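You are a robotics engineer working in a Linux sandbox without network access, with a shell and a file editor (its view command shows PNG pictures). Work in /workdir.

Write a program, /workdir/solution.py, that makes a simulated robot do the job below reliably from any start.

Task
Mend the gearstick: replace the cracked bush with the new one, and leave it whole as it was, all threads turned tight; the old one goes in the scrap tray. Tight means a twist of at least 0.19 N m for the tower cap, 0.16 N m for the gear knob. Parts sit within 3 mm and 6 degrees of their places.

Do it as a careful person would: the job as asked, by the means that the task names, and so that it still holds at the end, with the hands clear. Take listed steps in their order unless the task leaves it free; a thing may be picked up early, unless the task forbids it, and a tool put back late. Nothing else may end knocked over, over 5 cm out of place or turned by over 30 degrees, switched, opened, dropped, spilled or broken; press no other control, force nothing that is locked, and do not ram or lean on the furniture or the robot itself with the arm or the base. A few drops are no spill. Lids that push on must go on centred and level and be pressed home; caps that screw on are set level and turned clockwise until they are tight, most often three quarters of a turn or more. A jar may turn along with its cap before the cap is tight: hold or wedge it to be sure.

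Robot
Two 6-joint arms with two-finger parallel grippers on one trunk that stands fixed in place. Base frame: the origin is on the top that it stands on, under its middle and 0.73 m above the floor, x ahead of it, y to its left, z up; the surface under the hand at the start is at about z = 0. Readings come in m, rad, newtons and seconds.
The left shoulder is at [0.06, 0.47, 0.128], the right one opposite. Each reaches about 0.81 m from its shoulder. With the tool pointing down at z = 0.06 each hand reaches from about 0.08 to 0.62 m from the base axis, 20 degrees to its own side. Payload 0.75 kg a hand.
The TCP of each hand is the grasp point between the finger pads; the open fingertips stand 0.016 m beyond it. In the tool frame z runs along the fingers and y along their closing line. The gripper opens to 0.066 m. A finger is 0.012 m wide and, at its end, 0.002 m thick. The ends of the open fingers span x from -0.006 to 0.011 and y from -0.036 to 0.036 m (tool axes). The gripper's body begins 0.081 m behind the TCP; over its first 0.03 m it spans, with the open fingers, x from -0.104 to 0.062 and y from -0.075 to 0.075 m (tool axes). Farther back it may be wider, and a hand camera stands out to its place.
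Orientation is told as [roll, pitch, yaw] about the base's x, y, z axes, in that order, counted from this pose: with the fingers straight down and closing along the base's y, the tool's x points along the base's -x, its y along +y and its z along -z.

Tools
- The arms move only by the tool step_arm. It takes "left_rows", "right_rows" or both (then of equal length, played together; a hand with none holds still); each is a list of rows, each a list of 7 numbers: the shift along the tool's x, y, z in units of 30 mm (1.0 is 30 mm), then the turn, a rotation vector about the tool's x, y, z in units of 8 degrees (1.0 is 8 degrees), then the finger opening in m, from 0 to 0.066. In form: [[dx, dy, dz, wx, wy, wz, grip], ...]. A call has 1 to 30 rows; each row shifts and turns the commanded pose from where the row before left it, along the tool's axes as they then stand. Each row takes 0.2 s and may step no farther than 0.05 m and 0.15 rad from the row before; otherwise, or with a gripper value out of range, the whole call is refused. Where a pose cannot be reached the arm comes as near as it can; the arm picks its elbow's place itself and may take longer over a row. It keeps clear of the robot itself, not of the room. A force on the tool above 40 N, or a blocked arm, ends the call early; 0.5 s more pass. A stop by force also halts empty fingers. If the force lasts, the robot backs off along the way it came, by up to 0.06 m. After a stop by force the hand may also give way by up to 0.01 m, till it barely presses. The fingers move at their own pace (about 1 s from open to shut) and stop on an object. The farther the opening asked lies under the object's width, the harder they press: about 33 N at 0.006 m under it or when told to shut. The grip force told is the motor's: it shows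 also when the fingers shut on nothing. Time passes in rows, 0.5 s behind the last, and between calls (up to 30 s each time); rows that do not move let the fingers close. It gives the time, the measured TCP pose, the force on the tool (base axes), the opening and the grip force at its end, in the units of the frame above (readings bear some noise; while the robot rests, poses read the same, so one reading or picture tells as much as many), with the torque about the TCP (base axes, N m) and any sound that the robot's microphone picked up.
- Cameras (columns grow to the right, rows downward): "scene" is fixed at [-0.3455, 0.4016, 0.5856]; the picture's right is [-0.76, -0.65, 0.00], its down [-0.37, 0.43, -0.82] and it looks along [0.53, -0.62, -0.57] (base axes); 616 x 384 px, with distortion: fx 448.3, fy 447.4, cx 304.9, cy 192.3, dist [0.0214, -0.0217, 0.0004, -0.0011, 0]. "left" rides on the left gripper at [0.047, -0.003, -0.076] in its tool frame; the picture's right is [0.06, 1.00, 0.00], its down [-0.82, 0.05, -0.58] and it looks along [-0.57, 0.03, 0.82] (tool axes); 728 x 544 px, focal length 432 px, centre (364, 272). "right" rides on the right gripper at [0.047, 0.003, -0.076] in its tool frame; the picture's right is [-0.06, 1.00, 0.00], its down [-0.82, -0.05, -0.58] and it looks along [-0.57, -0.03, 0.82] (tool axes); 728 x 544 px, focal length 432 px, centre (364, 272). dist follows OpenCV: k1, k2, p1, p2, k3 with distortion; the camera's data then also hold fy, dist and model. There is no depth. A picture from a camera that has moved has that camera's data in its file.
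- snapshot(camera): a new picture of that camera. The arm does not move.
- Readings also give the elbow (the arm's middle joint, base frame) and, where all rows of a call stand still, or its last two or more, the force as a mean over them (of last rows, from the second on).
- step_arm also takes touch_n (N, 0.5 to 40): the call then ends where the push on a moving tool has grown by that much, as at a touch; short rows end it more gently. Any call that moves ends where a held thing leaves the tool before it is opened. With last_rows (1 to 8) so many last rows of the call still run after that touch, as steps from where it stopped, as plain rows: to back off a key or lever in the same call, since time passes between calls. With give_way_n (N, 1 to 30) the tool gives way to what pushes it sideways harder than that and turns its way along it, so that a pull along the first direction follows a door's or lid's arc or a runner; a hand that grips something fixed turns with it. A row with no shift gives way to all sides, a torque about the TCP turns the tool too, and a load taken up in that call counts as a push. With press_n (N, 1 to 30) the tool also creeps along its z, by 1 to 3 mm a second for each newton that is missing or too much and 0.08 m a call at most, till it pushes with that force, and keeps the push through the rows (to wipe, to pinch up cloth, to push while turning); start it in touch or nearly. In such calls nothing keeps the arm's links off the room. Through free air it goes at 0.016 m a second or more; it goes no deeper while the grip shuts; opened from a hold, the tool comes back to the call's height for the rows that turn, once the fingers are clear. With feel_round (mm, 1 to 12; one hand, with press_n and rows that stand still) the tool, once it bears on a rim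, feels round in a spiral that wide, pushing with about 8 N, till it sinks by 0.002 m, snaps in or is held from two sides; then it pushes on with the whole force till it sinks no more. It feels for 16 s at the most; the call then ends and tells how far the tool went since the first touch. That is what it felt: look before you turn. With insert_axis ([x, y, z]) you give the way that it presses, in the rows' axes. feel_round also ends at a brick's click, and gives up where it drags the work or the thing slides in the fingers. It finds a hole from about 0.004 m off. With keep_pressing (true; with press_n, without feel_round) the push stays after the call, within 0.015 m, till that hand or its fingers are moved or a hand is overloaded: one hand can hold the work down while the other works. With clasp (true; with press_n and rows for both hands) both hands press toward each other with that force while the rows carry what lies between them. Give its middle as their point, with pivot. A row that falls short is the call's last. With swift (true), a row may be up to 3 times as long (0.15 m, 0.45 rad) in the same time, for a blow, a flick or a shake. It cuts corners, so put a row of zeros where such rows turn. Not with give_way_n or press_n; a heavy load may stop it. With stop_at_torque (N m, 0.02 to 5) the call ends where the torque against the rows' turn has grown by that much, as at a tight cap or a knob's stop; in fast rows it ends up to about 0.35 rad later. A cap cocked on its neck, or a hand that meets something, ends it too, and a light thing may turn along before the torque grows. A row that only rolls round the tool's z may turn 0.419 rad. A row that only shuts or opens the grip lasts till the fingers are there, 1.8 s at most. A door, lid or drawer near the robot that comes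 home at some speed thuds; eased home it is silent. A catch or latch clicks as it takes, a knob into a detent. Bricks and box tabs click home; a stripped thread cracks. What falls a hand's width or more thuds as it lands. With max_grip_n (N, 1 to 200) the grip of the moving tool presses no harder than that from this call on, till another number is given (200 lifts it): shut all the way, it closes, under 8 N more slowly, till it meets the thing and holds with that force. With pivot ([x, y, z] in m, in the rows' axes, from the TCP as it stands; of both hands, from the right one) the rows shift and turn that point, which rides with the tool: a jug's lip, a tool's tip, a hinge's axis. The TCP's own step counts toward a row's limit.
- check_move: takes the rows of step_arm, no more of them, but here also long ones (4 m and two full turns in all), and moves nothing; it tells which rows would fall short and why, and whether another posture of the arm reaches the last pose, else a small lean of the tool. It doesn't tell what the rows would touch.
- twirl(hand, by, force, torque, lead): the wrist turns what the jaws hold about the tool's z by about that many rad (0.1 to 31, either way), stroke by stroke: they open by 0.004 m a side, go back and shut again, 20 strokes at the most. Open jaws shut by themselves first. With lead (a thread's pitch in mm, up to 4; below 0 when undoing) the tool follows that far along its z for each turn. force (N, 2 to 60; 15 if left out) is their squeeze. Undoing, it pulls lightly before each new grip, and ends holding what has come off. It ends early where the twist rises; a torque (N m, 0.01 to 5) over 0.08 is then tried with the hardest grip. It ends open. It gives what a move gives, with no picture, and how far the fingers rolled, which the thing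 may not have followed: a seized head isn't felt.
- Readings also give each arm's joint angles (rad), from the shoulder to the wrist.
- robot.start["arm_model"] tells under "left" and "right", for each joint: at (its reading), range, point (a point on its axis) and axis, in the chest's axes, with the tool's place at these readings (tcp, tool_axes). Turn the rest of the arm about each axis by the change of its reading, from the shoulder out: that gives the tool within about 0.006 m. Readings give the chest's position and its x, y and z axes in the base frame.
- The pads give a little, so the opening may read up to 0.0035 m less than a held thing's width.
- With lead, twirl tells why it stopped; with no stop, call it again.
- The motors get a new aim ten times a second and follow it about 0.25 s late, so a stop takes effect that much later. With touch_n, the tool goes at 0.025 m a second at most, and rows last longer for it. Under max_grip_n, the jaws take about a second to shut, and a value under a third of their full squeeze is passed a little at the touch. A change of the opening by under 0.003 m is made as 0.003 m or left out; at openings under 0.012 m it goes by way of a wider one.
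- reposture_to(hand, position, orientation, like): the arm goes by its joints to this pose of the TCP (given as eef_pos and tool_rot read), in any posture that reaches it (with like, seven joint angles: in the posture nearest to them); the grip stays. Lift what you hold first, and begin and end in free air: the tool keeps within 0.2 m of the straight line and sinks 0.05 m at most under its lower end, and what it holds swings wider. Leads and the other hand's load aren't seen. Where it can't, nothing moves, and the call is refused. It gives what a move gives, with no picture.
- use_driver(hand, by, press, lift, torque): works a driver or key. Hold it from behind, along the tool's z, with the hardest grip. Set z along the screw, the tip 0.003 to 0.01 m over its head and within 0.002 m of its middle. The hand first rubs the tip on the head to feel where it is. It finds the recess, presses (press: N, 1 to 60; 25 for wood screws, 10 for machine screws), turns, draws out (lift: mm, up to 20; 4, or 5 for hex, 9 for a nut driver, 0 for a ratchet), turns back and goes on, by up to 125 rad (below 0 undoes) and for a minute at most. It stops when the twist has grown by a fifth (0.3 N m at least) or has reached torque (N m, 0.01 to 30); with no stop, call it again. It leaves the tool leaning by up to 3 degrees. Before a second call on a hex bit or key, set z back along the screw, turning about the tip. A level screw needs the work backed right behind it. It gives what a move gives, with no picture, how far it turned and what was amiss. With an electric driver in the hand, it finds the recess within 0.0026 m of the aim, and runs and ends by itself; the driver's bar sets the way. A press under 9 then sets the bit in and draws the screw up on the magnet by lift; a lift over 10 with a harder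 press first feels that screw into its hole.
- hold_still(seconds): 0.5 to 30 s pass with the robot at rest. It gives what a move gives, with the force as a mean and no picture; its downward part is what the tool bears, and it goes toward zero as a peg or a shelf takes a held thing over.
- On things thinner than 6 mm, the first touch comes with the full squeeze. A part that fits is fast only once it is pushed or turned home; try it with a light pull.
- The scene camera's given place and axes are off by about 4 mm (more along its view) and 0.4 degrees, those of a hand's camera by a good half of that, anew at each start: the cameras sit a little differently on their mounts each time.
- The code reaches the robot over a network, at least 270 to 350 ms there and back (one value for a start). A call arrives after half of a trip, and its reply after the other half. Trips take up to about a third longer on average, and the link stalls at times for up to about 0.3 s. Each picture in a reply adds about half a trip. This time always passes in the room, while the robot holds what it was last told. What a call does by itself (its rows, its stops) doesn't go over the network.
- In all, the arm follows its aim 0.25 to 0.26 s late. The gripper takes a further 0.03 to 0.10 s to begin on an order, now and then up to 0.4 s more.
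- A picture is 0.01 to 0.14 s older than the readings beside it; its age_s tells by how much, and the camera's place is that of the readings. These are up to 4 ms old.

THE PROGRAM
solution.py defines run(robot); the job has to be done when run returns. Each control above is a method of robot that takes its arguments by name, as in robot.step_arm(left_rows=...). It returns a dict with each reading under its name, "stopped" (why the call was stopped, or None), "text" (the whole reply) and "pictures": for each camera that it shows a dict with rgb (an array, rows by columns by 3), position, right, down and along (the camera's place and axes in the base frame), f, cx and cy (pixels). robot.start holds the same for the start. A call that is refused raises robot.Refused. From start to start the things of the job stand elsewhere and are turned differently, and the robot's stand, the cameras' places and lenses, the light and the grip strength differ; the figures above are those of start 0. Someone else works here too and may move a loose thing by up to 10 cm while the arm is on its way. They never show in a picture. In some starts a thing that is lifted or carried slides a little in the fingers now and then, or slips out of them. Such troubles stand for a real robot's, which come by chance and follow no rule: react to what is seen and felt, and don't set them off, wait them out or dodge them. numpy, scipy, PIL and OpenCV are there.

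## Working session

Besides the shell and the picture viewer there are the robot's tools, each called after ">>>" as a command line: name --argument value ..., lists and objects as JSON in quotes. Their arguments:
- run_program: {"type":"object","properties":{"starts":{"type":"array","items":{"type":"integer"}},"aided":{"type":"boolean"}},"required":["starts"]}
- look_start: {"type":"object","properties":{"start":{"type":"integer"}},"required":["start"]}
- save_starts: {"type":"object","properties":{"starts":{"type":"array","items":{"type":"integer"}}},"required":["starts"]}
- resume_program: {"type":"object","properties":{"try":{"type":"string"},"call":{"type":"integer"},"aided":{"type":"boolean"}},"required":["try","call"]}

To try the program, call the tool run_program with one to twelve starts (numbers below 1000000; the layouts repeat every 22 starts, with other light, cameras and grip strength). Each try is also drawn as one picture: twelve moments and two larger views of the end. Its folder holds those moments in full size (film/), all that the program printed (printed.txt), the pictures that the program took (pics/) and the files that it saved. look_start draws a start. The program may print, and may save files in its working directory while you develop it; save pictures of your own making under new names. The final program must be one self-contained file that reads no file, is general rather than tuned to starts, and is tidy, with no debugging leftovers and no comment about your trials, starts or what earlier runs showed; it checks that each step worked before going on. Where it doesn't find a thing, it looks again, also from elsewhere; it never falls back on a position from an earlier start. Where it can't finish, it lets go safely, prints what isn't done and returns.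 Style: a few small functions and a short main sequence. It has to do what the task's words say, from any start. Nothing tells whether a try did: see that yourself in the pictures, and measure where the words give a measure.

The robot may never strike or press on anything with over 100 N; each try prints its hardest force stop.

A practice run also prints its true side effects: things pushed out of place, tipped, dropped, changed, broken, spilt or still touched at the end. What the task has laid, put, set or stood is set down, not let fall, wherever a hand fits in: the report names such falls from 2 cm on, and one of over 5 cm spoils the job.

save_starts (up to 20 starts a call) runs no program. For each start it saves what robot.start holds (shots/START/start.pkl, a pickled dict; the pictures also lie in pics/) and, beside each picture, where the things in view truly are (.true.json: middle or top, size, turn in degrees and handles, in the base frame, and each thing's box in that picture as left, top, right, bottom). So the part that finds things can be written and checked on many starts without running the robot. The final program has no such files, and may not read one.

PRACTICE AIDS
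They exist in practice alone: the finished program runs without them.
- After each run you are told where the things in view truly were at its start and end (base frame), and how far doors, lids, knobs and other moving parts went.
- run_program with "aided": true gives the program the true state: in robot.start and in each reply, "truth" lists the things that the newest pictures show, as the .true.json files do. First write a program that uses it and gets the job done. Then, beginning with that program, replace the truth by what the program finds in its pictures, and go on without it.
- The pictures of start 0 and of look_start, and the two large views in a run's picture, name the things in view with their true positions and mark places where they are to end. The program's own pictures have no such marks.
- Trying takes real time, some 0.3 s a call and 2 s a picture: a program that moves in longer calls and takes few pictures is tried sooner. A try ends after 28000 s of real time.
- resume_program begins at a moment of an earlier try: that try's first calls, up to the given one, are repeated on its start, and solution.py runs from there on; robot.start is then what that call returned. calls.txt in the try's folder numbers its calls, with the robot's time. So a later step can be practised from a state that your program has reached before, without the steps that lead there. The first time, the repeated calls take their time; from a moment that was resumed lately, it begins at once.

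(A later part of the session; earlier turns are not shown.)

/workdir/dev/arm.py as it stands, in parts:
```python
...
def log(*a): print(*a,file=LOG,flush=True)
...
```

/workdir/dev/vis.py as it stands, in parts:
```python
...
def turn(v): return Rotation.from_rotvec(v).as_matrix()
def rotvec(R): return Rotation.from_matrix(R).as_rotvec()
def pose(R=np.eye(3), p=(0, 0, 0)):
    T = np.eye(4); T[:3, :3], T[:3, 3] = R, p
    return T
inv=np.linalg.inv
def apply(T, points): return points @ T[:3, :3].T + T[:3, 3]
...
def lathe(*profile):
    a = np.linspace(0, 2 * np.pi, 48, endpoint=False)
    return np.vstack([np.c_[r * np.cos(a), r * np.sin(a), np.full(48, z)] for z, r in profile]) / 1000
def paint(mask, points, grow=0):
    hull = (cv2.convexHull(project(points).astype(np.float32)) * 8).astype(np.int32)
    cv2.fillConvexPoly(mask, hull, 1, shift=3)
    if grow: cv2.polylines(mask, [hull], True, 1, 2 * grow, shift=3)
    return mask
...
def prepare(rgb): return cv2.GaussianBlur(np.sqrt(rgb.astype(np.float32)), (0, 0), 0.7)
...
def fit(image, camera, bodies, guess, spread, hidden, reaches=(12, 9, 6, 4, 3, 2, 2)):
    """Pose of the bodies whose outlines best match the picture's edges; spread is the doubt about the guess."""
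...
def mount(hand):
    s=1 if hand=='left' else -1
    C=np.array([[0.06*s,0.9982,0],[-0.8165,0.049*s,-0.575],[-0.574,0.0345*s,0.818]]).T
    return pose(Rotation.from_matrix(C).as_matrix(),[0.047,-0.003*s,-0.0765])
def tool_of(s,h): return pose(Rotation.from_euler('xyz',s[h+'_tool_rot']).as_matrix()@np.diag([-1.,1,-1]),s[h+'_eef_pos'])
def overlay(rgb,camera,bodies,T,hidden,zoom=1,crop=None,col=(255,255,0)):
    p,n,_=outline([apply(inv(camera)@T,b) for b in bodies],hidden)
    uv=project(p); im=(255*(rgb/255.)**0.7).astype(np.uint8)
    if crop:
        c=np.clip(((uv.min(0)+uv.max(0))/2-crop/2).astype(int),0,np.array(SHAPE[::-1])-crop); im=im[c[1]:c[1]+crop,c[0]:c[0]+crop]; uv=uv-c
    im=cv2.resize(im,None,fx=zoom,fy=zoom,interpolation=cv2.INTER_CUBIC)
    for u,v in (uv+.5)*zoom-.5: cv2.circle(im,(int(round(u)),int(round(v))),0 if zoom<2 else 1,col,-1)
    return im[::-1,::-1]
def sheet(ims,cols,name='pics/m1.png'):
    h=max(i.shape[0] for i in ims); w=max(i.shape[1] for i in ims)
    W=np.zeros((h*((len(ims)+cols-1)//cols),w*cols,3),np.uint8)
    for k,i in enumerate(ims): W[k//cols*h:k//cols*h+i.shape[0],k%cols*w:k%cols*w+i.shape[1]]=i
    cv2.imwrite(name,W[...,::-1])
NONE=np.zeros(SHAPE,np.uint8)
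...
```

```bash
cd /workdir; cat dev/exh.py dev/ex3.py dev/fing.py dev/plate2.py dev/mont.py dev/L; nproc; free -g
```

```text
def park(a,spot,z,opening=0.066):
    a.snap('held')
    Y=down(-1.57)
    a.go([*spot,a.p[2]],Y,tries=1)
    a.go([*spot,z+0.012],Y,tries=3)
    a.shift([0,0,-0.03],n=10,tag='touch',touch_n=8)
    a.snap('down')
    a.jaws(opening)
    a.go([*spot,0.08],Y,tries=1)
    a.snap('above')
    a.go([*spot,0.21],Y,tries=1)
    a.grip=0.066
def resume(robot,h='left'):
    robot.start=dict(robot.start)
    r=robot.hold_still(seconds=0.5); robot.start.update(r)
    return Arm(robot,h)
def T(r,name):
    for t in r['truth']:
        if name in t['name']: return np.array(t['centre'])
OFF=np.array([0.001,-0.002,-0.0015])
def pick(a,name,dz,opening,force,guess):
    Y=down(-1.57)
    a.go([*guess,0.19],Y,tries=1); a.grip=opening
    a.go([*guess,0.09],Y,tries=1)
    c=T(a.snap(),name)
    a.go(c+OFF+[0,0,0.05],Y,tries=2)
    a.go(c+OFF+[0,0,dz],Y)
    a.jaws(0,force)
    r=a.snap()
    a.go([*a.p[:2],0.2],Y,tries=1)
def align(a,name,z,g,off=(0,0)):
    Y=down(-1.57)
    a.go([*g[:2],z],Y)
    r=a.snap()
    e=T(r,'rod')-T(r,name)
    xy=a.p[:2]+e[:2]+off
    a.go([*xy,z],Y); a.snap()
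    return xy
def run(robot):
    WATCH[:]=[]
    g=[np.array(t['centre'])*[1,1,0] for t in robot.start['truth'] if t['name']=='gearstick'][0]
    A={h:Arm(robot,h) for h in('left','right')}
    for h,sg in(('left',1),('right',-1)):
        a=A[h]; a.go([0.26,sg*0.36,0.24],down(-sg*0.8),tries=1)
    for h,sg in(('left',1),('right',-1)):
        a=A[h]; a.read(robot.hold_still(seconds=0.5))
        for yaw,off,z,w in[(90,0.2,0.27,66),(90,0.12,0.21,66),(90,0.09,0.21,40),(90,0.05,0.21,20),(90,0.02,0.22,66),(40,0.06,0.22,66),(135,0.06,0.22,66),(90,0.1,0.22,66),(90,0.1,0.12,66),(90,0.1,0.2,66)]:
            Y=down(-sg*np.radians(yaw)); a.grip=w/1000
            a.go(g+Y[:,0]*off+[0,0,z],Y,tries=1)
            a.rows([[0]*6+[a.grip]]); a.snap(h)
        a.go([0.26,sg*0.36,0.24],down(-sg*0.8),tries=1)
    save()
import sys,pickle,glob; sys.path.insert(0,'dev')
from vis import *
from scipy.optimize import least_squares
from scipy.sparse import lil_matrix
data=[];keys=[]
for k in range(22):
    s=pickle.load(open(f'shots/{k}/start.pkl','rb'))
    for h in('left','right'):
        keys.append((k,h)); data.append((len(keys)-1,h,s[h+'_width'],s['pictures'][h]['rgb']))
for k in(2,5,7,10):
    for s,r,h in pickle.load(open(f'runs/024_start{k}/log.pkl','rb')):
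        data.append((keys.index((k,h)),h,s[h+'_width'],r['pictures'][h]['rgb']))
V=np.array([[-22.1,5.9,-46.6],[-5,1,15.3],[7,1,15.3],[7,3,15.3],[7.4,32,-12.4]])
def verts(V,w,sg): return (V/1000+[0,w/2,0])*[1,sg,1]
def camera(h,d): M=mount(h); M[:3,3]+=d[:3]/1000; M[:3,:3]=turn(np.radians(d[3:]))@M[:3,:3]; return M
def pts(V,w,h,d):
    P=[];N=[]
    for sg in(1,-1):
        v=project(apply(inv(camera(h,d)),verts(V,w,sg)))
        for i,ts in((0,np.linspace(.25,.97,24)),(1,np.linspace(.15,.85,8)),(3,np.linspace(.05,.6,16))):
            e=v[i+1]-v[i]; P.append(v[i]+ts[:,None]*e); N.append(np.tile(np.array([e[1],-e[0]])/np.hypot(*e),(len(ts),1)))
    return np.vstack(P),np.vstack(N)
D=np.zeros((len(keys),6))
ims=[prepare(d[3]) for d in data]
# coarse: grid search on darkness contrast
for k in range(len(keys)):
    g=[cv2.GaussianBlur(im.max(2),(0,0),2) for im,d in zip(ims,data) if d[0]==k and d[2]>0.06]; g=np.max(g,0)
    best=None
    for dx in np.arange(-6,6.1,1):
      for dy in np.arange(-6,6.1,1):
        for dz in np.arange(-6,6.1,1.5):
            P,N=pts(V,0.066,keys[k][1],np.array([dx,dy,dz,0,0,0]))
            f=lambda q:cv2.remap(g,q[None].astype(np.float32),None,1,borderMode=1)[0]
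            sc=np.minimum(abs(f(P+3*N)-f(P-3*N)),3).sum()
            if best is None or sc>best[0]: best=(sc,dx,dy,dz)
    D[k,:3]=best[1:]
pickle.dump((D,keys),open('/tmp/fd.pkl','wb'))
for reach in(6,4,3,2,2):
    obs=[]
    for (k,h,w,_),im in zip(data,ims):
        P,N=pts(V,w,h,D[k]); o,st=nearest_edges(im,P,N,reach)
        ok=(st>0.4)&(P>4).all(1)&(P<[723,539]).all(1)
        obs.append((P+o[:,None]*N,ok))
    def res(x):
        Vx=V.copy(); Vx+=x[:15].reshape(5,3); Dx=D+x[15:].reshape(-1,6); out=[]
        for (k,h,w,_),(Q,ok) in zip(data,obs):
            P,N=pts(Vx,w,h,Dx[k]); out.append(((Q-P)*N).sum(1)*ok)
        return np.r_[np.concatenate(out),(Dx/[2,2,2,.2,.2,.2]).ravel()*0.6,x[:15]/5]
    n=len(obs[0][1]); S=lil_matrix((n*len(data)+6*len(keys)+15,15+6*len(keys)))
    for i,d in enumerate(data): S[i*n:(i+1)*n,:15]=1; S[i*n:(i+1)*n,15+6*d[0]:21+6*d[0]]=1
    for j in range(6*len(keys)): S[n*len(data)+j,15+j]=1
    for j in range(15): S[n*len(data)+6*len(keys)+j,j]=1
    r=least_squares(res,np.zeros(S.shape[1]),jac_sparsity=S,loss='soft_l1',f_scale=0.5,max_nfev=25)
    V=V+r.x[:15].reshape(5,3); D=D+r.x[15:].reshape(-1,6)
    e=abs(r.fun[:n*len(data)]); print(reach,np.median(e[e>0]),np.mean(e[e>0]))
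print(V); print('mean',D.mean(0),'sd',D.std(0))
for k,d in zip(keys,D):
    if k[0] in(0,2,5,7,8,10): print(k,d)
pickle.dump((D,keys,V),open('/tmp/fd.pkl','wb'))
import sys; sys.path.insert(0,'dev')
from base import *
from scipy.optimize import least_squares
from scipy.ndimage import map_coordinates, gaussian_filter
from PIL import Image
np.set_printoptions(precision=2,suppress=True,linewidth=200)
F=432.3;CX=364;CY=272
def cam_of(pic):
    C=np.array([pic['right'],pic['down'],pic['along']]).T
    return np.array(pic['position']), Rot.from_matrix(C).as_matrix()
def proj(P,c,C):
    q=(P-c)@C
    return q[...,:2]/q[...,2:]*F+[CX-.5,CY-.5]
def chroma(rgb):
    f=gaussian_filter(rgb.astype(float),(0.7,0.7,0))+4
    b,r=np.log(f[...,2]/f[...,1]), np.log(f[...,0]/f[...,1])
    return b,r
def plate_pts(rgb):
    b,r=chroma(rgb)
    g=rgb[...,1]
    tab=(r<-0.03)&(b<-0.03)&(g>50)
    b0,r0=np.median(b[tab]),np.median(r[tab])
    m=((b-b0>0.2)&(b-b0<0.6)&(r-r0<0.03)&(g>15)).astype(np.uint8)
    m=cv2.morphologyEx(m,cv2.MORPH_OPEN,np.ones((3,3)))
    n,lab,st,_=cv2.connectedComponentsWithStats(m)
    m=np.isin(lab,[k for k in range(1,n) if st[k,4]>600]).astype(np.uint8)
    cs,_=cv2.findContours(m,cv2.RETR_EXTERNAL,cv2.CHAIN_APPROX_NONE)
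    pts=np.vstack([c[:,0] for c in cs]).astype(float)
    sm=gaussian_filter(m.astype(float),2)
    gy,gx=np.gradient(sm)
    nrm=-np.stack([gx[pts[:,1].astype(int),pts[:,0].astype(int)],gy[pts[:,1].astype(int),pts[:,0].astype(int)]],1)
    nrm/=np.linalg.norm(nrm,axis=1,keepdims=True)+1e-9
    S=gaussian_filter((rgb[...,2]+4.)-np.exp(b0)*(rgb[...,1]+4.),0.7)
    t=np.arange(-4,4.01,0.25)
    L=pts[:,None]+t[None,:,None]*nrm[:,None]
    samp=lambda A,L: map_coordinates(A,[L[...,1],L[...,0]],order=1,cval=9)
    v=samp(S,L)
    o=pts+5*nrm
    ok=(abs(samp(b,o)-b0)<0.3)&(samp(r,o)-r0<0.12)&(pts>3).all(1)&(pts<[724,540]).all(1)
    d=-np.diff(v,axis=1); d=np.clip(d,0,None)**2
    off=(d*(t[1:]+t[:-1])/2).sum(1)/(d.sum(1)+1e-9)
    return (pts+off[:,None]*nrm)[ok]
def hull_dist(pts,P):
    H=P[cv2.convexHull(P.astype(np.float32),returnPoints=False)[:,0]]
    e=np.roll(H,-1,0)-H; n=np.stack([e[:,1],-e[:,0]],1); n/=np.linalg.norm(n,axis=1,keepdims=True)
    return ((pts[:,None]-H[None])*n[None]).sum(2).max(1)
def box(g,h): return np.array([[x,y,z] for x in(-.055,.055) for y in (-.075,.075) for z in (h,)])+[g[0],g[1],0]
def fit(pic,g,h=0.012):
    c,C=cam_of(pic); pts=plate_pts(pic['rgb']); B=box(g,h)
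    pts=pts[abs(hull_dist(pts,proj(B,c,C)))<22]
    tcp=c+C@np.array([0,0.005,0.09])
    def cam(x):
        D=Rot.from_rotvec(x[3:]).as_matrix(); return tcp+x[:3]+D@(c-tcp),D@C
    def res(x): return np.r_[hull_dist(pts,proj(B,*cam(x))),x[:3]/0.03,x[3:]/0.2]
    r=least_squares(res,np.zeros(6),loss='soft_l1',f_scale=5,x_scale=0.01)
    r=least_squares(res,r.x,loss='cauchy',f_scale=0.7,x_scale=0.01)
    cov=np.linalg.inv(r.jac.T@r.jac)*0.3**2*10
    return r.x,np.median(abs(r.fun[:-6])),len(pts),np.sqrt(np.diag(cov)),cam(r.x),pts
if __name__=='__main__':
  for run,g in [('005_start8',[0.13,-0.015]),('005_start0',[0.18,-0.015])]:
    log=pickle.load(open(f'runs/{run}/log.pkl','rb'))
    for k,(s,r) in enumerate(log):
        pic=r['pictures']['left']
        try: x,e,n,sd,cam,pts=fit(pic,g)
        except Exception as ex: continue
        if sd[:3].max()<0.01: print(k,s['left_eef_pos'],s['left_tool_rot'][2],'d mm',x[:3]*1e3,'deg',np.degrees(x[3:]),'err %.2f'%e,n,'sd',sd[:3]*1e3,np.degrees(sd[3:]))
import sys
from PIL import Image, ImageDraw
def mont(files,out,cols=2,rot=False,scale=1.0,crop=None):
    ims=[Image.open(f).convert('RGB') for f in files]
    if crop: ims=[i.crop(crop) for i in ims]
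    if rot: ims=[i.rotate(180) for i in ims]
    ims=[i.resize((int(i.width*scale),int(i.height*scale)),Image.LANCZOS) for i in ims]
    w=max(i.width for i in ims);h=max(i.height for i in ims)
    W=Image.new('RGB',(w*cols,h*((len(ims)+cols-1)//cols)))
    for k,(i,f) in enumerate(zip(ims,files)):
        ImageDraw.Draw(i).text((3,3),'/'.join(f.split('/')[-3::2]),fill=(255,255,0))
        W.paste(i,((k%cols)*w,(k//cols)*h))
    W.save(out)
if __name__=='__main__':
    import argparse
    a=argparse.ArgumentParser();a.add_argument('files',nargs='+');a.add_argument('-o',default='/workdir/pics/m.png');a.add_argument('-c',type=int,default=2);a.add_argument('-r',action='store_true');a.add_argument('-s',type=float,default=1);a.add_argument('--crop',type=lambda s:tuple(map(int,s.split(','))))
    a=a.parse_args();mont(a.files,a.o,a.c,a.r,a.s,a.crop)
#!/bin/bash
d=$(ls -d /workdir/runs/* | tail -1); [ -n "$1" ] && d=$(ls -d /workdir/runs/$1* | tail -1)
sed -E -e 's/, /,/g; s/  */ /g; s/\[ /[/g; s/ y-90 t0//g; s/new bush \[164,94,16\] y-7 t90; //; s/gaiter \[261,38,19\] y-87 t0; //; s/knob \[259,119,19\] y-141 t0//; s/;? ?cracked bush \[129,-13,64\] y-9. t0//; s/the commanded pose now lies.*got//' $d/log.txt; tail -1 $d/calls.txt
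2
               total        used        free      shared  buff/cache   available
Mem:               3           0           3           0           0           3
Swap:              0           0           0
```

```bash
cd /workdir; cat shots/0/pics/000_scene.true.json | head -c 3000; echo; ls runs/012_start8/pics | head -50; python3 dev/mont.py start0/pics/000_scene.png start0/pics/000_left.png -c 2 -o pics/m.png
```

```text
{"time_s": 0.0, "things": [{"name": "gearstick", "centre": [0.18, -0.015, 0.031], "size": [0.15, 0.11, 0.062], "yaw": -90.0, "tilt": 0, "foot_top_z": [0.0, 0.062], "box": [192, 215, 289, 282]}, {"name": "gear lever rod", "centre": [0.18, -0.015, 0.093], "size": [0.026, 0.025, 0.134], "yaw": -90.0, "tilt": 0, "foot_top_z": [0.026, 0.16], "box": [233, 187, 239, 194]}, {"name": "new bush", "centre": [0.116, 0.21, 0.019], "size": [0.031, 0.031, 0.02], "yaw": -60.0, "tilt": 0, "foot_top_z": [0.009, 0.029], "box": [148, 319, 172, 345]}, {"name": "lever gaiter", "centre": [0.18, -0.015, 0.113], "size": [0.044, 0.044, 0.038], "yaw": -90.0, "tilt": 0, "foot_top_z": [0.094, 0.132], "box": [225, 190, 250, 217]}, {"name": "tower cap", "centre": [0.18, -0.015, 0.077], "size": [0.053, 0.053, 0.045], "yaw": -90.0, "tilt": 0, "foot_top_z": [0.054, 0.099], "box": [224, 204, 254, 235]}, {"name": "gear knob", "centre": [0.18, -0.015, 0.169], "size": [0.038, 0.037, 0.038], "yaw": -90.0, "tilt": 0, "foot_top_z": [0.15, 0.189], "box": [223, 162, 245, 187]}, {"name": "yellow test lead", "centre": [0.353, -0.48, 0.003], "corners": [[0.232, -0.467, 0.002], [0.232, -0.492, 0.002], [0.484, -0.5, 0.007], [0.484, -0.46, 0.007]], "top_z": 0.007, "box": [284, 119, 345, 149]}, {"name": "blue test lead", "centre": [0.353, -0.54, 0.003], "corners": [[0.237, -0.525, 0.002], [0.236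, -0.557, 0.002], [0.484, -0.56, 0.007], [0.484, -0.52, 0.007]], "top_z": 0.007, "box": [297, 113, 374, 143]}, {"name": "yellow plug", "centre": [0.509, -0.46, 0.007], "size": [0.014, 0.014, 0.054], "yaw": 90.0, "tilt": 90, "foot_top_z": [0.0, 0.014], "box": [270, 118, 285, 126]}, {"name": "yellow plug", "centre": [0.509, -0.5, 0.007], "size": [0.014, 0.014, 0.054], "yaw": 90.0, "tilt": 90, "foot_top_z": [0.0, 0.014], "box": [280, 114, 294, 121]}, {"name": "blue plug", "centre": [0.509, -0.52, 0.007], "size": [0.014, 0.014, 0.054], "yaw": 90.0, "tilt": 90, "foot_top_z": [0.0, 0.014], "box": [284, 111, 298, 119]}, {"name": "blue plug", "centre": [0.509, -0.56, 0.007], "size": [0.014, 0.014, 0.054], "yaw": 90.0, "tilt": 90, "foot_top_z": [0.0, 0.014], "box": [293, 107, 307, 115]}, {"name": "gearstick leaflet", "centre": [0.549, -0.11, 0.133], "size": [0.42, 0.193, 0.265], "yaw": -78.0, "tilt": 0, "foot_top_z": [0.0, 0.265], "box": [45, 34, 249, 222]}, {"name": "spare parts board", "centre": [0.176, 0.254, 0.005], "size": [0.2, 0.2, 0.009], "yaw": -69.0, "tilt": 0, "foot_top_z": [0.0, 0.009], "box": [11, 273, 205, 388]}, {"name": "scrap tray", "centre": [0.156, -0.307, 0.018], "size": [0.15, 0.11, 0.035], "yaw": -116.0, "tilt": 0, "foot_top_z": [0.0, 0.035], "box": [304, 162, 382, 203]}]}
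000_left.json
000_left.png
000_right.json
000_right.png
000_scene.json
000_scene.png
046_left.json
046_left.png
055_left.json
055_left.png
060_left.json
060_left.png
066_left.json
066_left.png
069_left.json
069_left.png
071_left.json
071_left.png
074_left.json
074_left.png
077_left.json
077_left.png
080_left.json
080_left.png
087_left.json
087_left.png
095_left.json
095_left.png
097_left.json
097_left.png
099_left.json
099_left.png
102_left.json
102_left.png
104_left.json
104_left.png
107_left.json
107_left.png
113_left.json
113_left.png
116_left.json
116_left.png
118_left.json
118_left.png
120_left.json
120_left.png
124_left.json
124_left.png
126_left.json
126_left.png
```

View /workdir/pics/m.png

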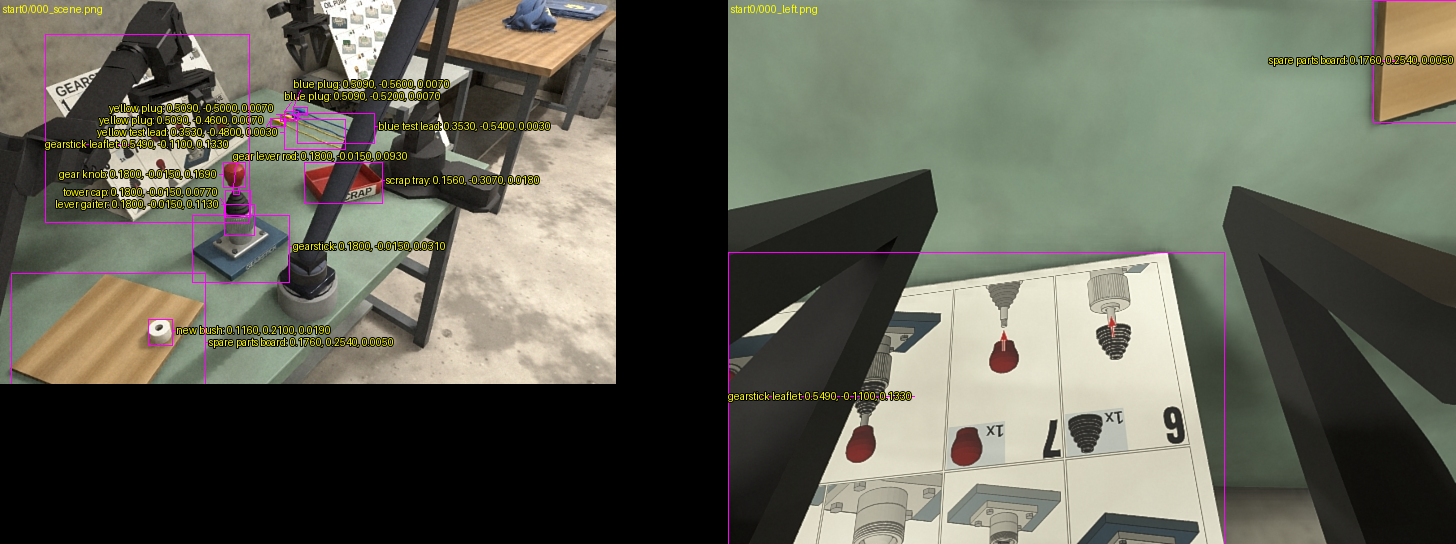

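```bash
cd /workdir; ls runs/024_start2/pics/*left.png | tail -10 | xargs python3 dev/mont.py -r -c 4 -s 0.65 -o pics/m.png; ls runs/024_start*/log.pkl
```

```text
runs/024_start10/log.pkl
runs/024_start2/log.pkl
runs/024_start5/log.pkl
runs/024_start7/log.pkl
```

View /workdir/pics/m.png

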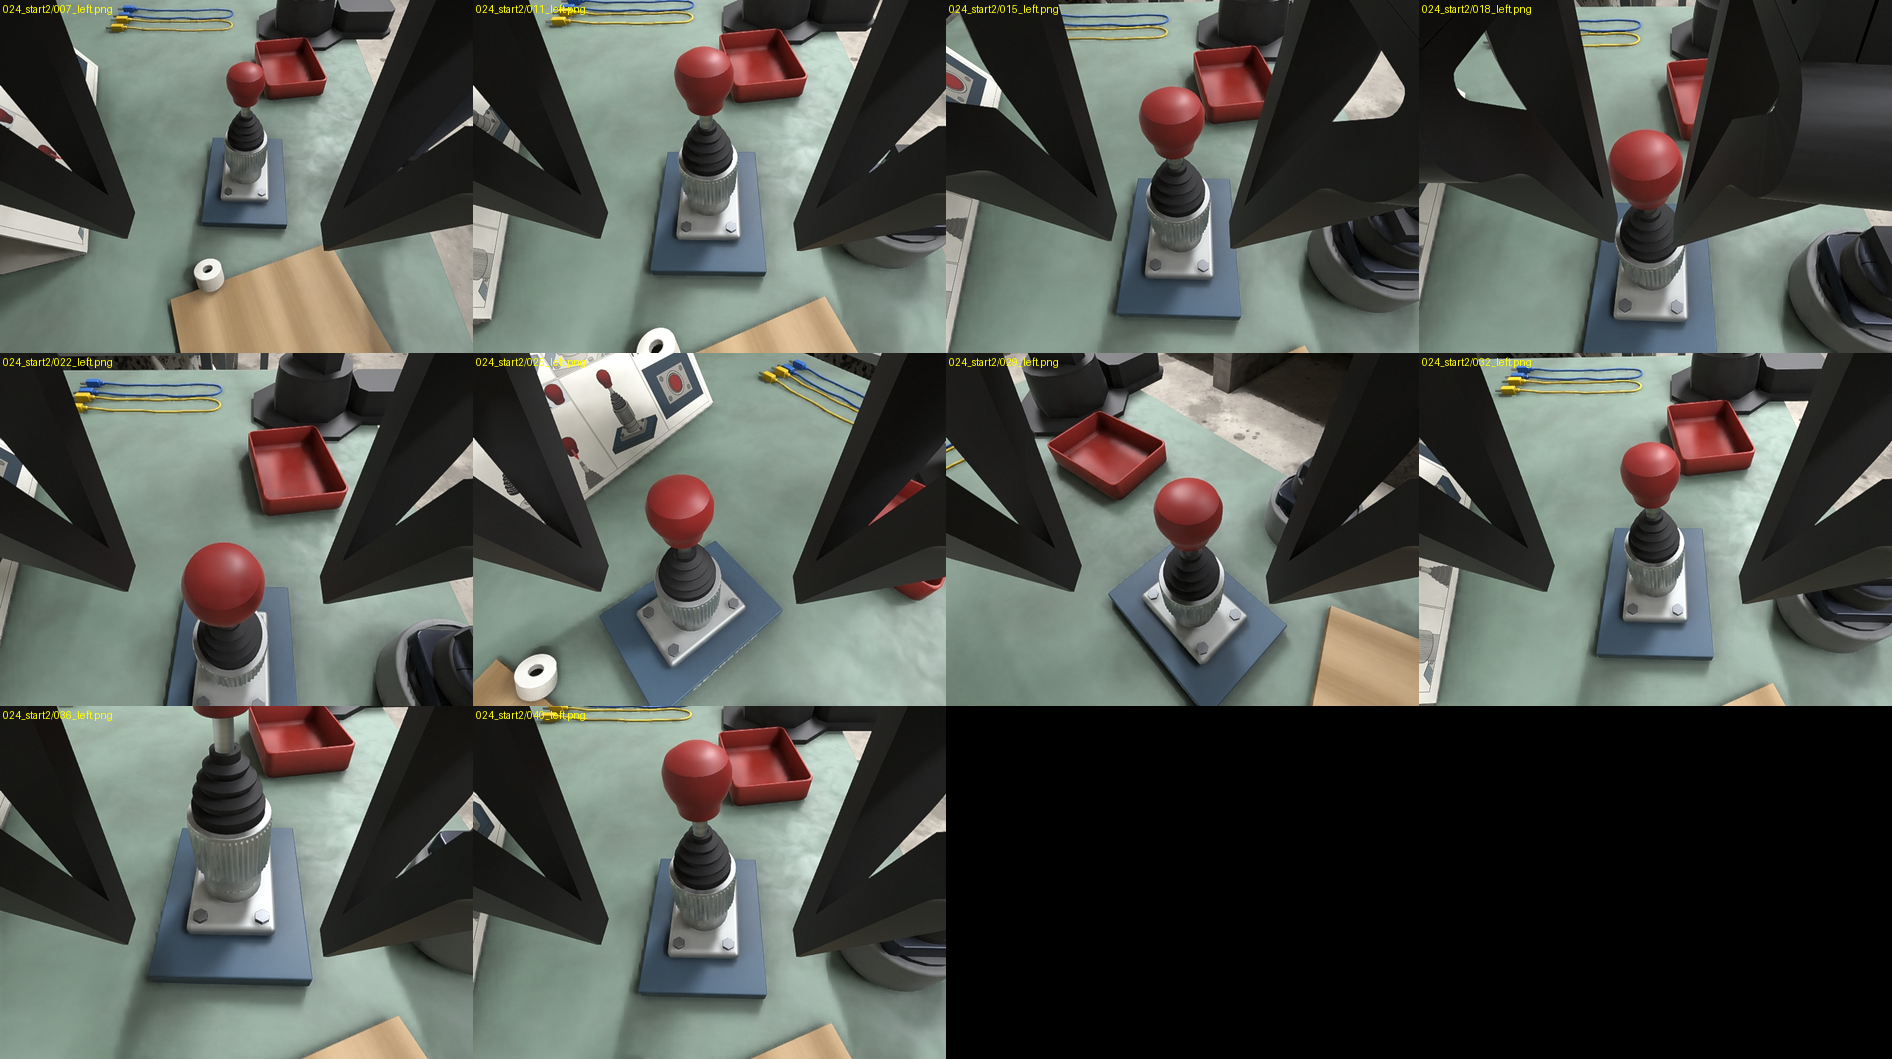

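```bash
cd /workdir; cat > dev/t1.py <<'EOF'
import sys,pickle; sys.path.insert(0,'dev')
from vis import *
D,keys,V=pickle.load(open('/tmp/fd.pkl','rb'))
def cam_mount(k,h):
    d=D[keys.index((k,h))]; M=mount(h); M[:3,3]+=d[:3]/1000; M[:3,:3]=turn(np.radians(d[3:]))@M[:3,:3]; return M
def finger_mask(M,w):
    m=NONE.copy()
    for sg in(1,-1):
        P=np.array([[-23.86,6.09,-46.0],[-1.69,-0.15,14.46],[7.02,-0.08,14.54],[8.12,2.09,14.21],[15.76,18.21,-23.33],[25,60,-40],[-35,60,-50],[-35,8,-62]])
        paint(m,apply(inv(M),(P/1000+[0,w/2,0])*[1,sg,1]),4)
    return m
PLATE=np.array([[x,y,z] for x in(-.055,.055) for y in(-.075,.075) for z in(0,.012)])
KNOB=lathe((150.5,9),(157,10.5),(171,18.7),(174,19),(178,17.8),(182,15),(186,10),(188.5,4))
GAITER=lathe((94,22),(100,22),(126,10),(132,8))
CAP=lathe((54,26),(94,26))
ROD=lathe((130,5),(151,5))
G={2:(.18,-.015),5:(.18,.035),7:(.18,-.015),10:(.13,-.015)}
if __name__=='__main__':
  ims=[]
  for k in G:
    for s,r,h in pickle.load(open(f'runs/024_start{k}/log.pkl','rb')):
        M=cam_mount(k,h); tool=tool_of(s,h); cam=tool@M
        rgb=r['pictures'][h]['rgb']; im=prepare(rgb)
        hid=finger_mask(M,s[h+'_width'])
        T0=pose(p=[*G[k],0])
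        h2=hid.copy()
        for b in(KNOB,GAITER,CAP): paint(h2,apply(inv(cam)@T0,b),25)
        best=None
        for dx in(-.015,0,.015):
          for dy in(-.015,0,.015):
            T,sc=fit(im,cam,[PLATE],pose(p=[G[k][0]+dx,G[k][1]+dy,0]),[.02]*3+[.1]*3,h2,(20,16,12,9,6,4,3,2,2))
            if best is None or sc>best[1]: best=T,sc
        T,sc=best
        E=T0@inv(T)  # true = E @ read
        tt=E@tool
        print(k,h,(tool[:3,3]-[*G[k],0])*1e3,'dp',(tt[:3,3]-tool[:3,3])*1e3,'drot',np.degrees(rotvec(E[:3,:3])),'sc %.2f'%sc)
        if k==2: ims.append(overlay(rgb//(1+hid[...,None]),cam,[KNOB,ROD,GAITER,CAP,PLATE],T,hid)[:,140:590])
  sheet(ims[:10],5)
EOF
python3 dev/t1.py
```

```text
2 left [  3.4 198.6 267.2] dp [-4.37 -4.67 -4.27] drot [-2.04 -1.91 -1.31] sc 0.97
2 left [  0.4 121.4 207.3] dp [-8.11 -0.63 -4.63] drot [-2.4  -2.77 -1.58] sc 0.95
2 left [ -2.3  88.  210.8] dp [-7.17 -2.33 -4.13] drot [-2.41 -2.24 -1.59] sc 0.98
2 left [  0.7  52.2 212.2] dp [ 0.43 -5.64 -3.61] drot [-2.55  0.01 -1.41] sc 1.00
2 left [  0.9  20.  219.9] dp [16.11 18.77 62.83] drot [-0.71  0.78 -1.62] sc 1.00
2 left [-48.   34.2 218.1] dp [-10.37  -4.96  -3.06] drot [-2.64 -1.92 -2.21] sc 0.97
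2 left [ 44.4  44.7 221.6] dp [-9.48 -4.09 -3.23] drot [-2.19 -2.95 -1.43] sc 0.98
2 left [  0.   99.9 221.4] dp [-8.2  -1.61 -4.34] drot [-2.46 -2.6  -1.54] sc 0.98
2 left [ -1.1  99.8 128.8] dp [-5.64 -2.87 -4.34] drot [-1.73 -1.89 -1.88] sc 0.93
2 left [ -2.   99.8 189.8] dp [-7.3  -2.24 -4.11] drot [-2.29 -2.38 -1.65] sc 0.96
2 right [   2.2 -201.2  263.7] dp [13.37 41.72 16.45] drot [-6.19  4.   -3.69] sc 0.86
2 right [  -0.5 -121.8  212.7] dp [-6.44 -3.6  -2.64] drot [ 4.52  1.22 -5.35] sc 0.93
2 right [  0.5 -89.2 211.6] dp [-4.73  0.32 -1.24] drot [ 3.74  1.87 -5.27] sc 0.95
2 right [  1.  -46.8 209.6] dp [-11.67   3.64  -2.02] drot [ 3.52  0.01 -5.17] sc 0.92
2 right [ -0.2 -18.5 219.2] dp [-12.43  27.85  -1.91] drot [ 1.62 -0.22 -5.67] sc 0.96
2 right [-45.1 -40.6 222.1] dp [-18.22   9.27  -1.  ] drot [ 2.57 -0.55 -5.75] sc 0.86
2 right [ 39.  -41.7 220.1] dp [-14.26   5.86  -0.85] drot [ 2.86 -1.12 -5.08] sc 0.97
2 right [  3.  -99.1 221.4] dp [-6.22  1.51 -1.11] drot [ 3.33  1.36 -5.27] sc 0.96
2 right [   0.4 -102.2  128.1] dp [-7.12  1.89 -0.93] drot [ 2.72  1.12 -5.71] sc 0.91
2 right [ -2.5 -98.6 192.1] dp [-5.98  0.95 -1.35] drot [ 3.52  1.39 -5.4 ] sc 0.92
5 left [  1.7 203.9 271.7] dp [-0.13  3.3  -5.54] drot [1.01 0.24 1.88] sc 0.92
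5 left [  0.4 119.4 204.6] dp [ 0.49  4.19 -5.6 ] drot [ 1.04 -0.08  1.84] sc 0.95
5 left [  0.2  86.5 211.8] dp [ 3.97 12.64 -7.25] drot [-0.6   0.84  1.54] sc 0.93
5 left [  1.   50.1 210.5] dp [-0.4   5.47 -6.05] drot [ 1.02 -0.32  1.78] sc 0.99
5 left [  0.8  20.4 221. ] dp [ 0.99 -2.81 -6.33] drot [0.73 0.02 1.74] sc 0.97
5 left [-47.4  37.  220.6] dp [-1.44  3.2  -4.58] drot [ 1.27 -0.51  1.9 ] sc 0.88
5 left [ 40.5  43.2 219.3] dp [-2.43  8.06 -5.85] drot [ 0.16 -0.75  1.75] sc 0.96
5 left [  1.6  99.1 222.9] dp [-1.76  6.84 -5.72] drot [ 1.13 -0.62  1.94] sc 0.93
5 left [ -1.3  98.6 121.7] dp [ 2.12 10.62 -9.88] drot [-0.15  0.53  1.39] sc 0.88
5 left [  0.3  99.9 198.6] dp [-1.74  8.63 -5.96] drot [ 0.73 -0.75  1.88] sc 0.95
5 right [   0.7 -198.2  267.4] dp [-13.56   9.17   6.23] drot [-0.35  1.27  0.54] sc 0.93
5 right [   3.3 -119.1  212. ] dp [-8.35  0.97 -1.5 ] drot [1.78 2.06 0.59] sc 0.93
5 right [ -1.4 -91.2 211.1] dp [-10.99   7.74  -1.31] drot [0.19 1.4  0.52] sc 0.94
5 right [  0.2 -49.8 209. ] dp [-14.14   1.52  -3.83] drot [2.44 0.27 0.95] sc 0.96
5 right [  1.1 -19.4 220.1] dp [-13.56   4.62  -4.39] drot [1.63 0.41 1.15] sc 0.97
5 right [-45.7 -36.4 218.3] dp [-15.56   6.48  -2.19] drot [1.36 0.94 0.5 ] sc 0.86
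5 right [ 39.7 -42.8 219.4] dp [-10.43   1.15  -2.99] drot [2.51 0.95 1.27] sc 0.97
5 right [   1.6 -100.9  222. ] dp [-15.02   8.5    0.07] drot [-0.1   0.43  0.32] sc 0.93
5 right [  0.2 -98.9 128.8] dp [-5.77  4.71 -2.3 ] drot [1.8  2.59 0.12] sc 0.96
5 right [  0.  -98.3 189.6] dp [-9.13  2.05 -2.02] drot [1.71 1.85 0.41] sc 0.95
7 left [  4.2 201.  267.8] dp [-5.8  15.14 -9.54] drot [-5.67  1.49 -2.75] sc 0.91
7 left [ -1.8 120.4 210. ] dp [-5.26  8.3  -3.76] drot [-4.97  2.01 -2.34] sc 0.94
7 left [ -0.2  90.9 210.2] dp [-1.59  6.5  -2.28] drot [-4.71  3.15 -2.61] sc 0.96
7 left [  0.9  50.4 209.4] dp [-13.45  -4.11  -1.39] drot [-2.85 -0.01 -2.19] sc 1.00
7 left [  0.7  19.7 221.1] dp [-13.61  -4.06  -1.03] drot [-2.35 -0.08 -2.29] sc 0.97
7 left [-47.5  37.3 219.1] dp [ 3.27 43.46 67.76] drot [-4.75  5.94 -2.93] sc 0.86
7 left [ 41.   41.9 221.5] dp [-10.76  -1.48  -0.42] drot [-2.95  0.29 -2.53] sc 0.98
7 left [  1.5  99.1 220.2] dp [-8.33  5.56 -2.63] drot [-4.3   1.25 -2.3 ] sc 0.96
7 left [ -0.1 101.3 128.5] dp [-5.03 -5.52  2.15] drot [-1.91  2.4  -1.81] sc 0.91
7 left [ -0.1  97.6 193.9] dp [-6.64  4.77 -2.47] drot [-4.41  1.71 -2.2 ] sc 0.92
7 right [   1.  -200.3  264.6] dp [-24.92 -50.17  89.18] drot [-3.69 -1.65 -1.25] sc 0.86
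7 right [   0.8 -121.4  210.4] dp [-3.26 -0.64 -0.95] drot [ 2.46 -0.35 -0.98] sc 0.96
7 right [  0.  -89.1 212.2] dp [-2.73  1.15 -0.78] drot [ 2.52 -0.18 -1.02] sc 0.96
7 right [  0.6 -48.  208.8] dp [-3.15  5.37 -1.56] drot [ 2.65 -0.   -1.14] sc 0.97
7 right [ -0.7 -20.2 219.8] dp [-3.25  4.28 -1.65] drot [ 2.45  0.04 -1.03] sc 0.95
7 right [-45.8 -38.1 221. ] dp [-13.8   10.25  -0.04] drot [ 1.5  -1.83 -1.75] sc 0.85
7 right [ 40.  -43.3 219.7] dp [-10.53   3.7   -1.35] drot [ 2.3  -2.38 -1.16] sc 0.97
7 right [  2.5 -98.9 222.5] dp [-3.36  0.59 -0.94] drot [ 2.45 -0.33 -1.  ] sc 0.97
7 right [   0.5 -100.   126.9] dp [-4.43  1.21 -1.1 ] drot [ 1.99 -0.32 -0.71] sc 0.96
7 right [ -0.9 -99.7 189.1] dp [-4.15  1.25 -0.75] drot [ 2.15 -0.5  -1.03] sc 0.96
10 left [  2.7 203.2 270.5] dp [-6.85 -2.6   2.68] drot [ 1.3   0.15 -2.35] sc 0.97
10 left [ -0.3 116.6 205.6] dp [-9.05 -2.82 -1.17] drot [ 1.55 -0.7  -1.95] sc 0.95
10 left [ -0.5  88.2 208.2] dp [-5.45  6.79 -3.58] drot [-0.48  0.02 -2.52] sc 0.98
10 left [  0.3  50.  211.5] dp [-4.73  6.7  -3.76] drot [-0.92  0.09 -2.58] sc 0.99
10 left [  0.1  20.2 219.2] dp [-4.95 -6.74 -4.87] drot [ 2.14  0.07 -2.04] sc 0.99
10 left [-46.3  37.3 218.6] dp [-6.47 -2.5  -2.8 ] drot [ 1.32  0.29 -2.61] sc 0.94
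10 left [ 42.2  46.2 227.1] dp [ 0.73 -6.69  0.06] drot [ 2.43  0.85 -2.73] sc 0.99
10 left [  0.7  96.4 215.8] dp [-7.53 -3.21 -1.64] drot [ 1.45 -0.36 -2.21] sc 0.98
10 left [ -1.7 100.4 127.1] dp [-3.48  8.45 -4.58] drot [-0.59 -0.01 -2.12] sc 0.95
10 left [ -0.9  99.1 191.1] dp [-5.6   7.96 -3.77] drot [-0.69 -0.   -2.43] sc 0.94
10 right [   1.1 -200.1  270.9] dp [-1.78  3.37  0.51] drot [-0.22 -0.37  0.26] sc 0.95
10 right [   0.3 -120.7  202.5] dp [-1.82 -4.57 -3.07] drot [ 1.08 -0.36  0.37] sc 0.92
10 right [  0.6 -88.5 213.2] dp [-1.58 -2.76 -2.66] drot [ 0.98 -0.23  0.42] sc 0.96
10 right [ -1.2 -49.7 211.4] dp [ 2.94 -1.55 -2.53] drot [1.07 1.05 0.53] sc 0.94
10 right [  1.2 -18.8 219.8] dp [-35.73  16.8   58.49] drot [-1.27 -3.72 -0.1 ] sc 0.96
10 right [-46.  -36.7 220.9] dp [-0.9  -3.19 -3.14] drot [1.94 0.1  0.64] sc 0.82
10 right [ 40.5 -46.6 223.8] dp [-2.97 -3.11 -3.61] drot [ 1.29 -0.71  0.38] sc 0.96
10 right [  2.  -95.3 218.2] dp [-1.01 -3.04 -2.46] drot [ 0.89 -0.18  0.38] sc 0.93
10 right [ -0.9 -99.2 127.2] dp [-4.01 -4.2  -6.6 ] drot [ 1.74 -0.88  0.32] sc 0.86
10 right [  -1.  -100.5  191.6] dp [-1.94 -3.11 -2.73] drot [ 0.84 -0.43  0.38] sc 0.94
```

View /workdir/pics/m1.png

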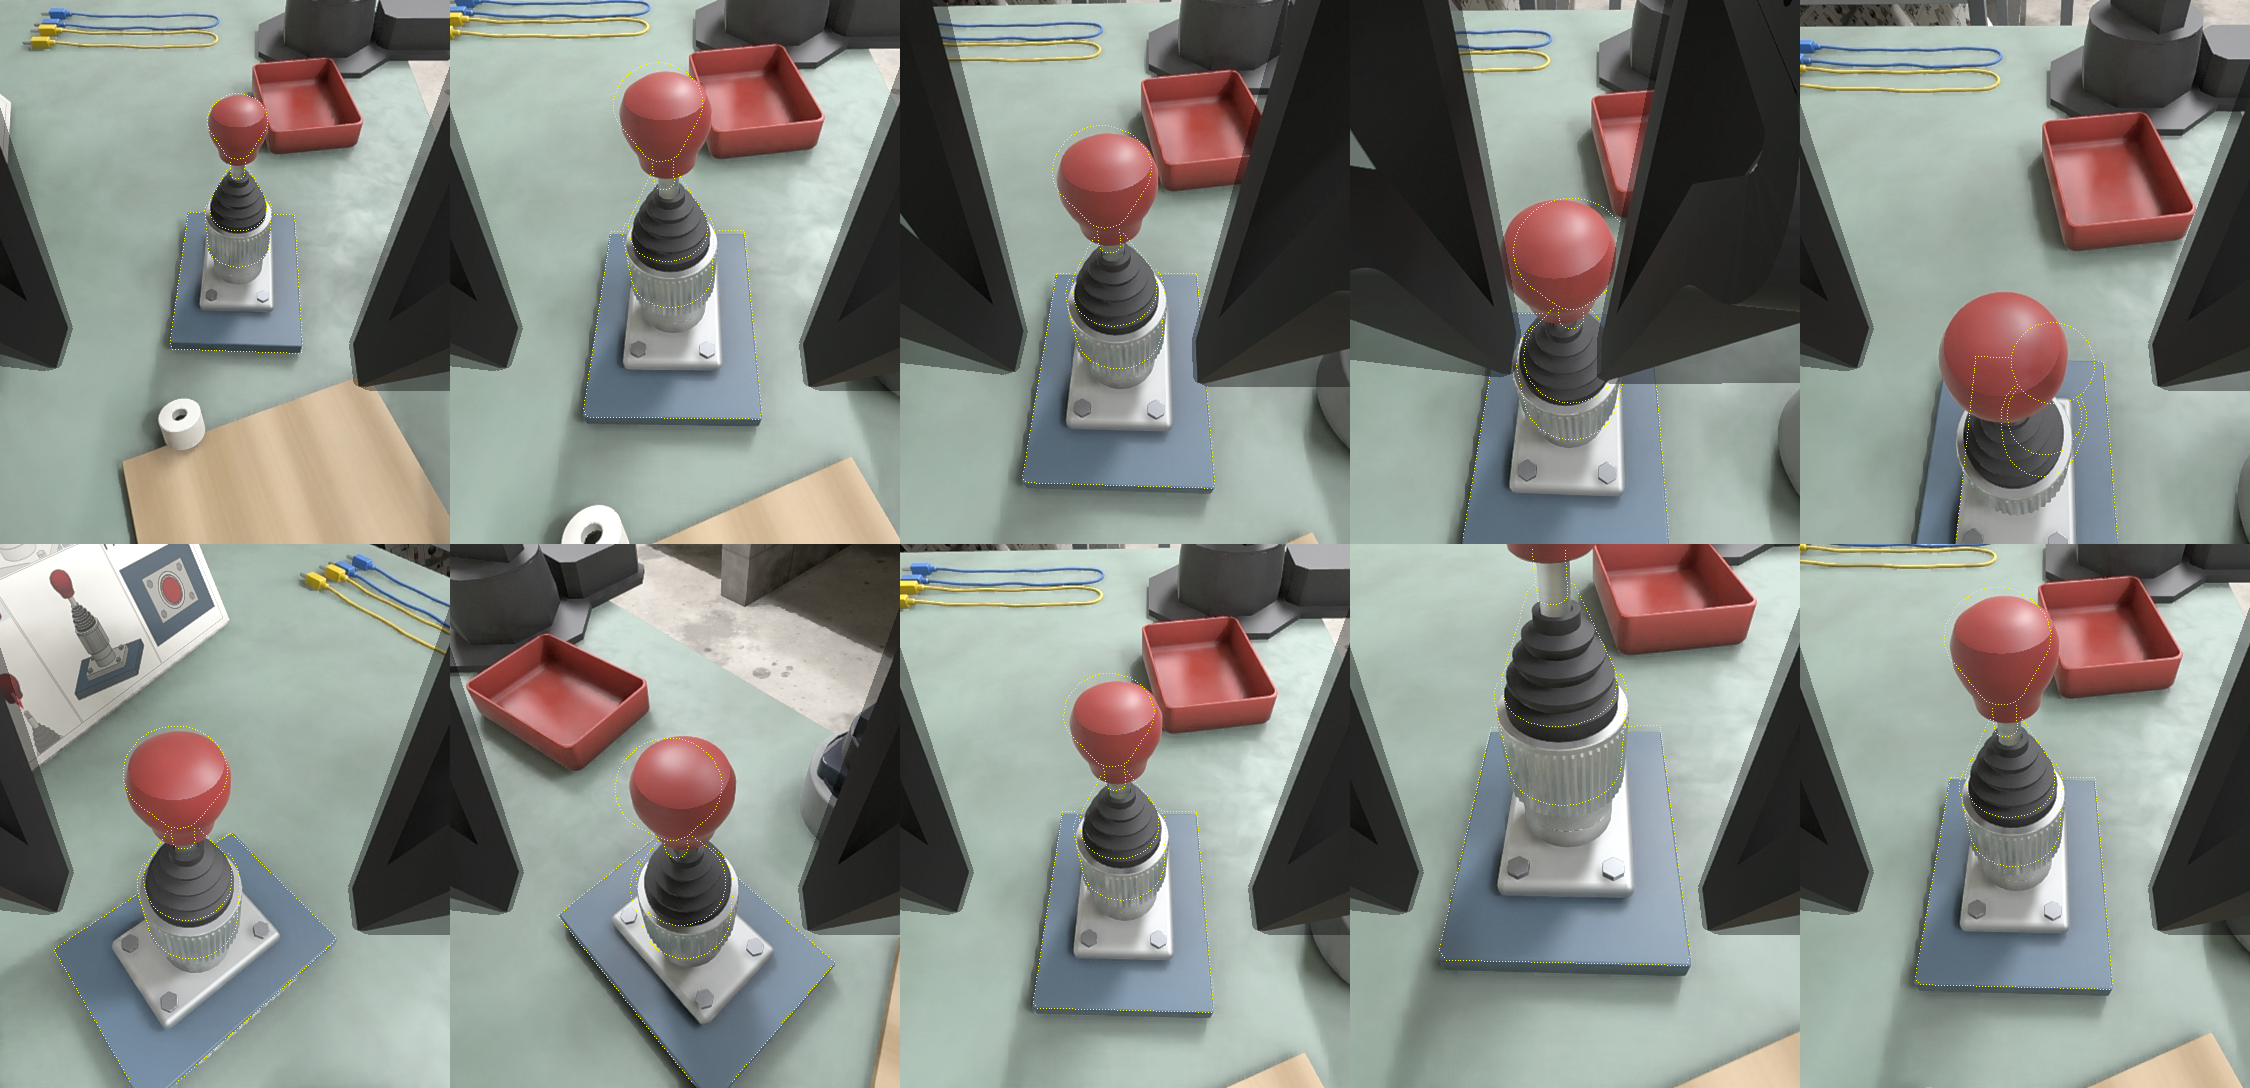

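```bash
cd /workdir; cat > dev/t2.py <<'EOF'
import sys,pickle; sys.path.insert(0,'dev')
from vis import *
L=pickle.load(open(f'runs/024_start2/log.pkl','rb'))
def z(i,x0,y0,w,h,zoom,g=0.6):
    s,r,hh=L[i]; im=r['pictures'][hh]['rgb'][::-1,::-1][y0:y0+h,x0:x0+w]
    return cv2.resize((255*(im/255.)**g).astype(np.uint8),None,fx=zoom,fy=zoom,interpolation=cv2.INTER_CUBIC)
sheet([z(8,220,0,270,440,2.5),z(9,270,40,170,280,4),z(19,290,40,170,280,4)],3)
EOF
python3 dev/t2.py
```

```text
(no output)
```

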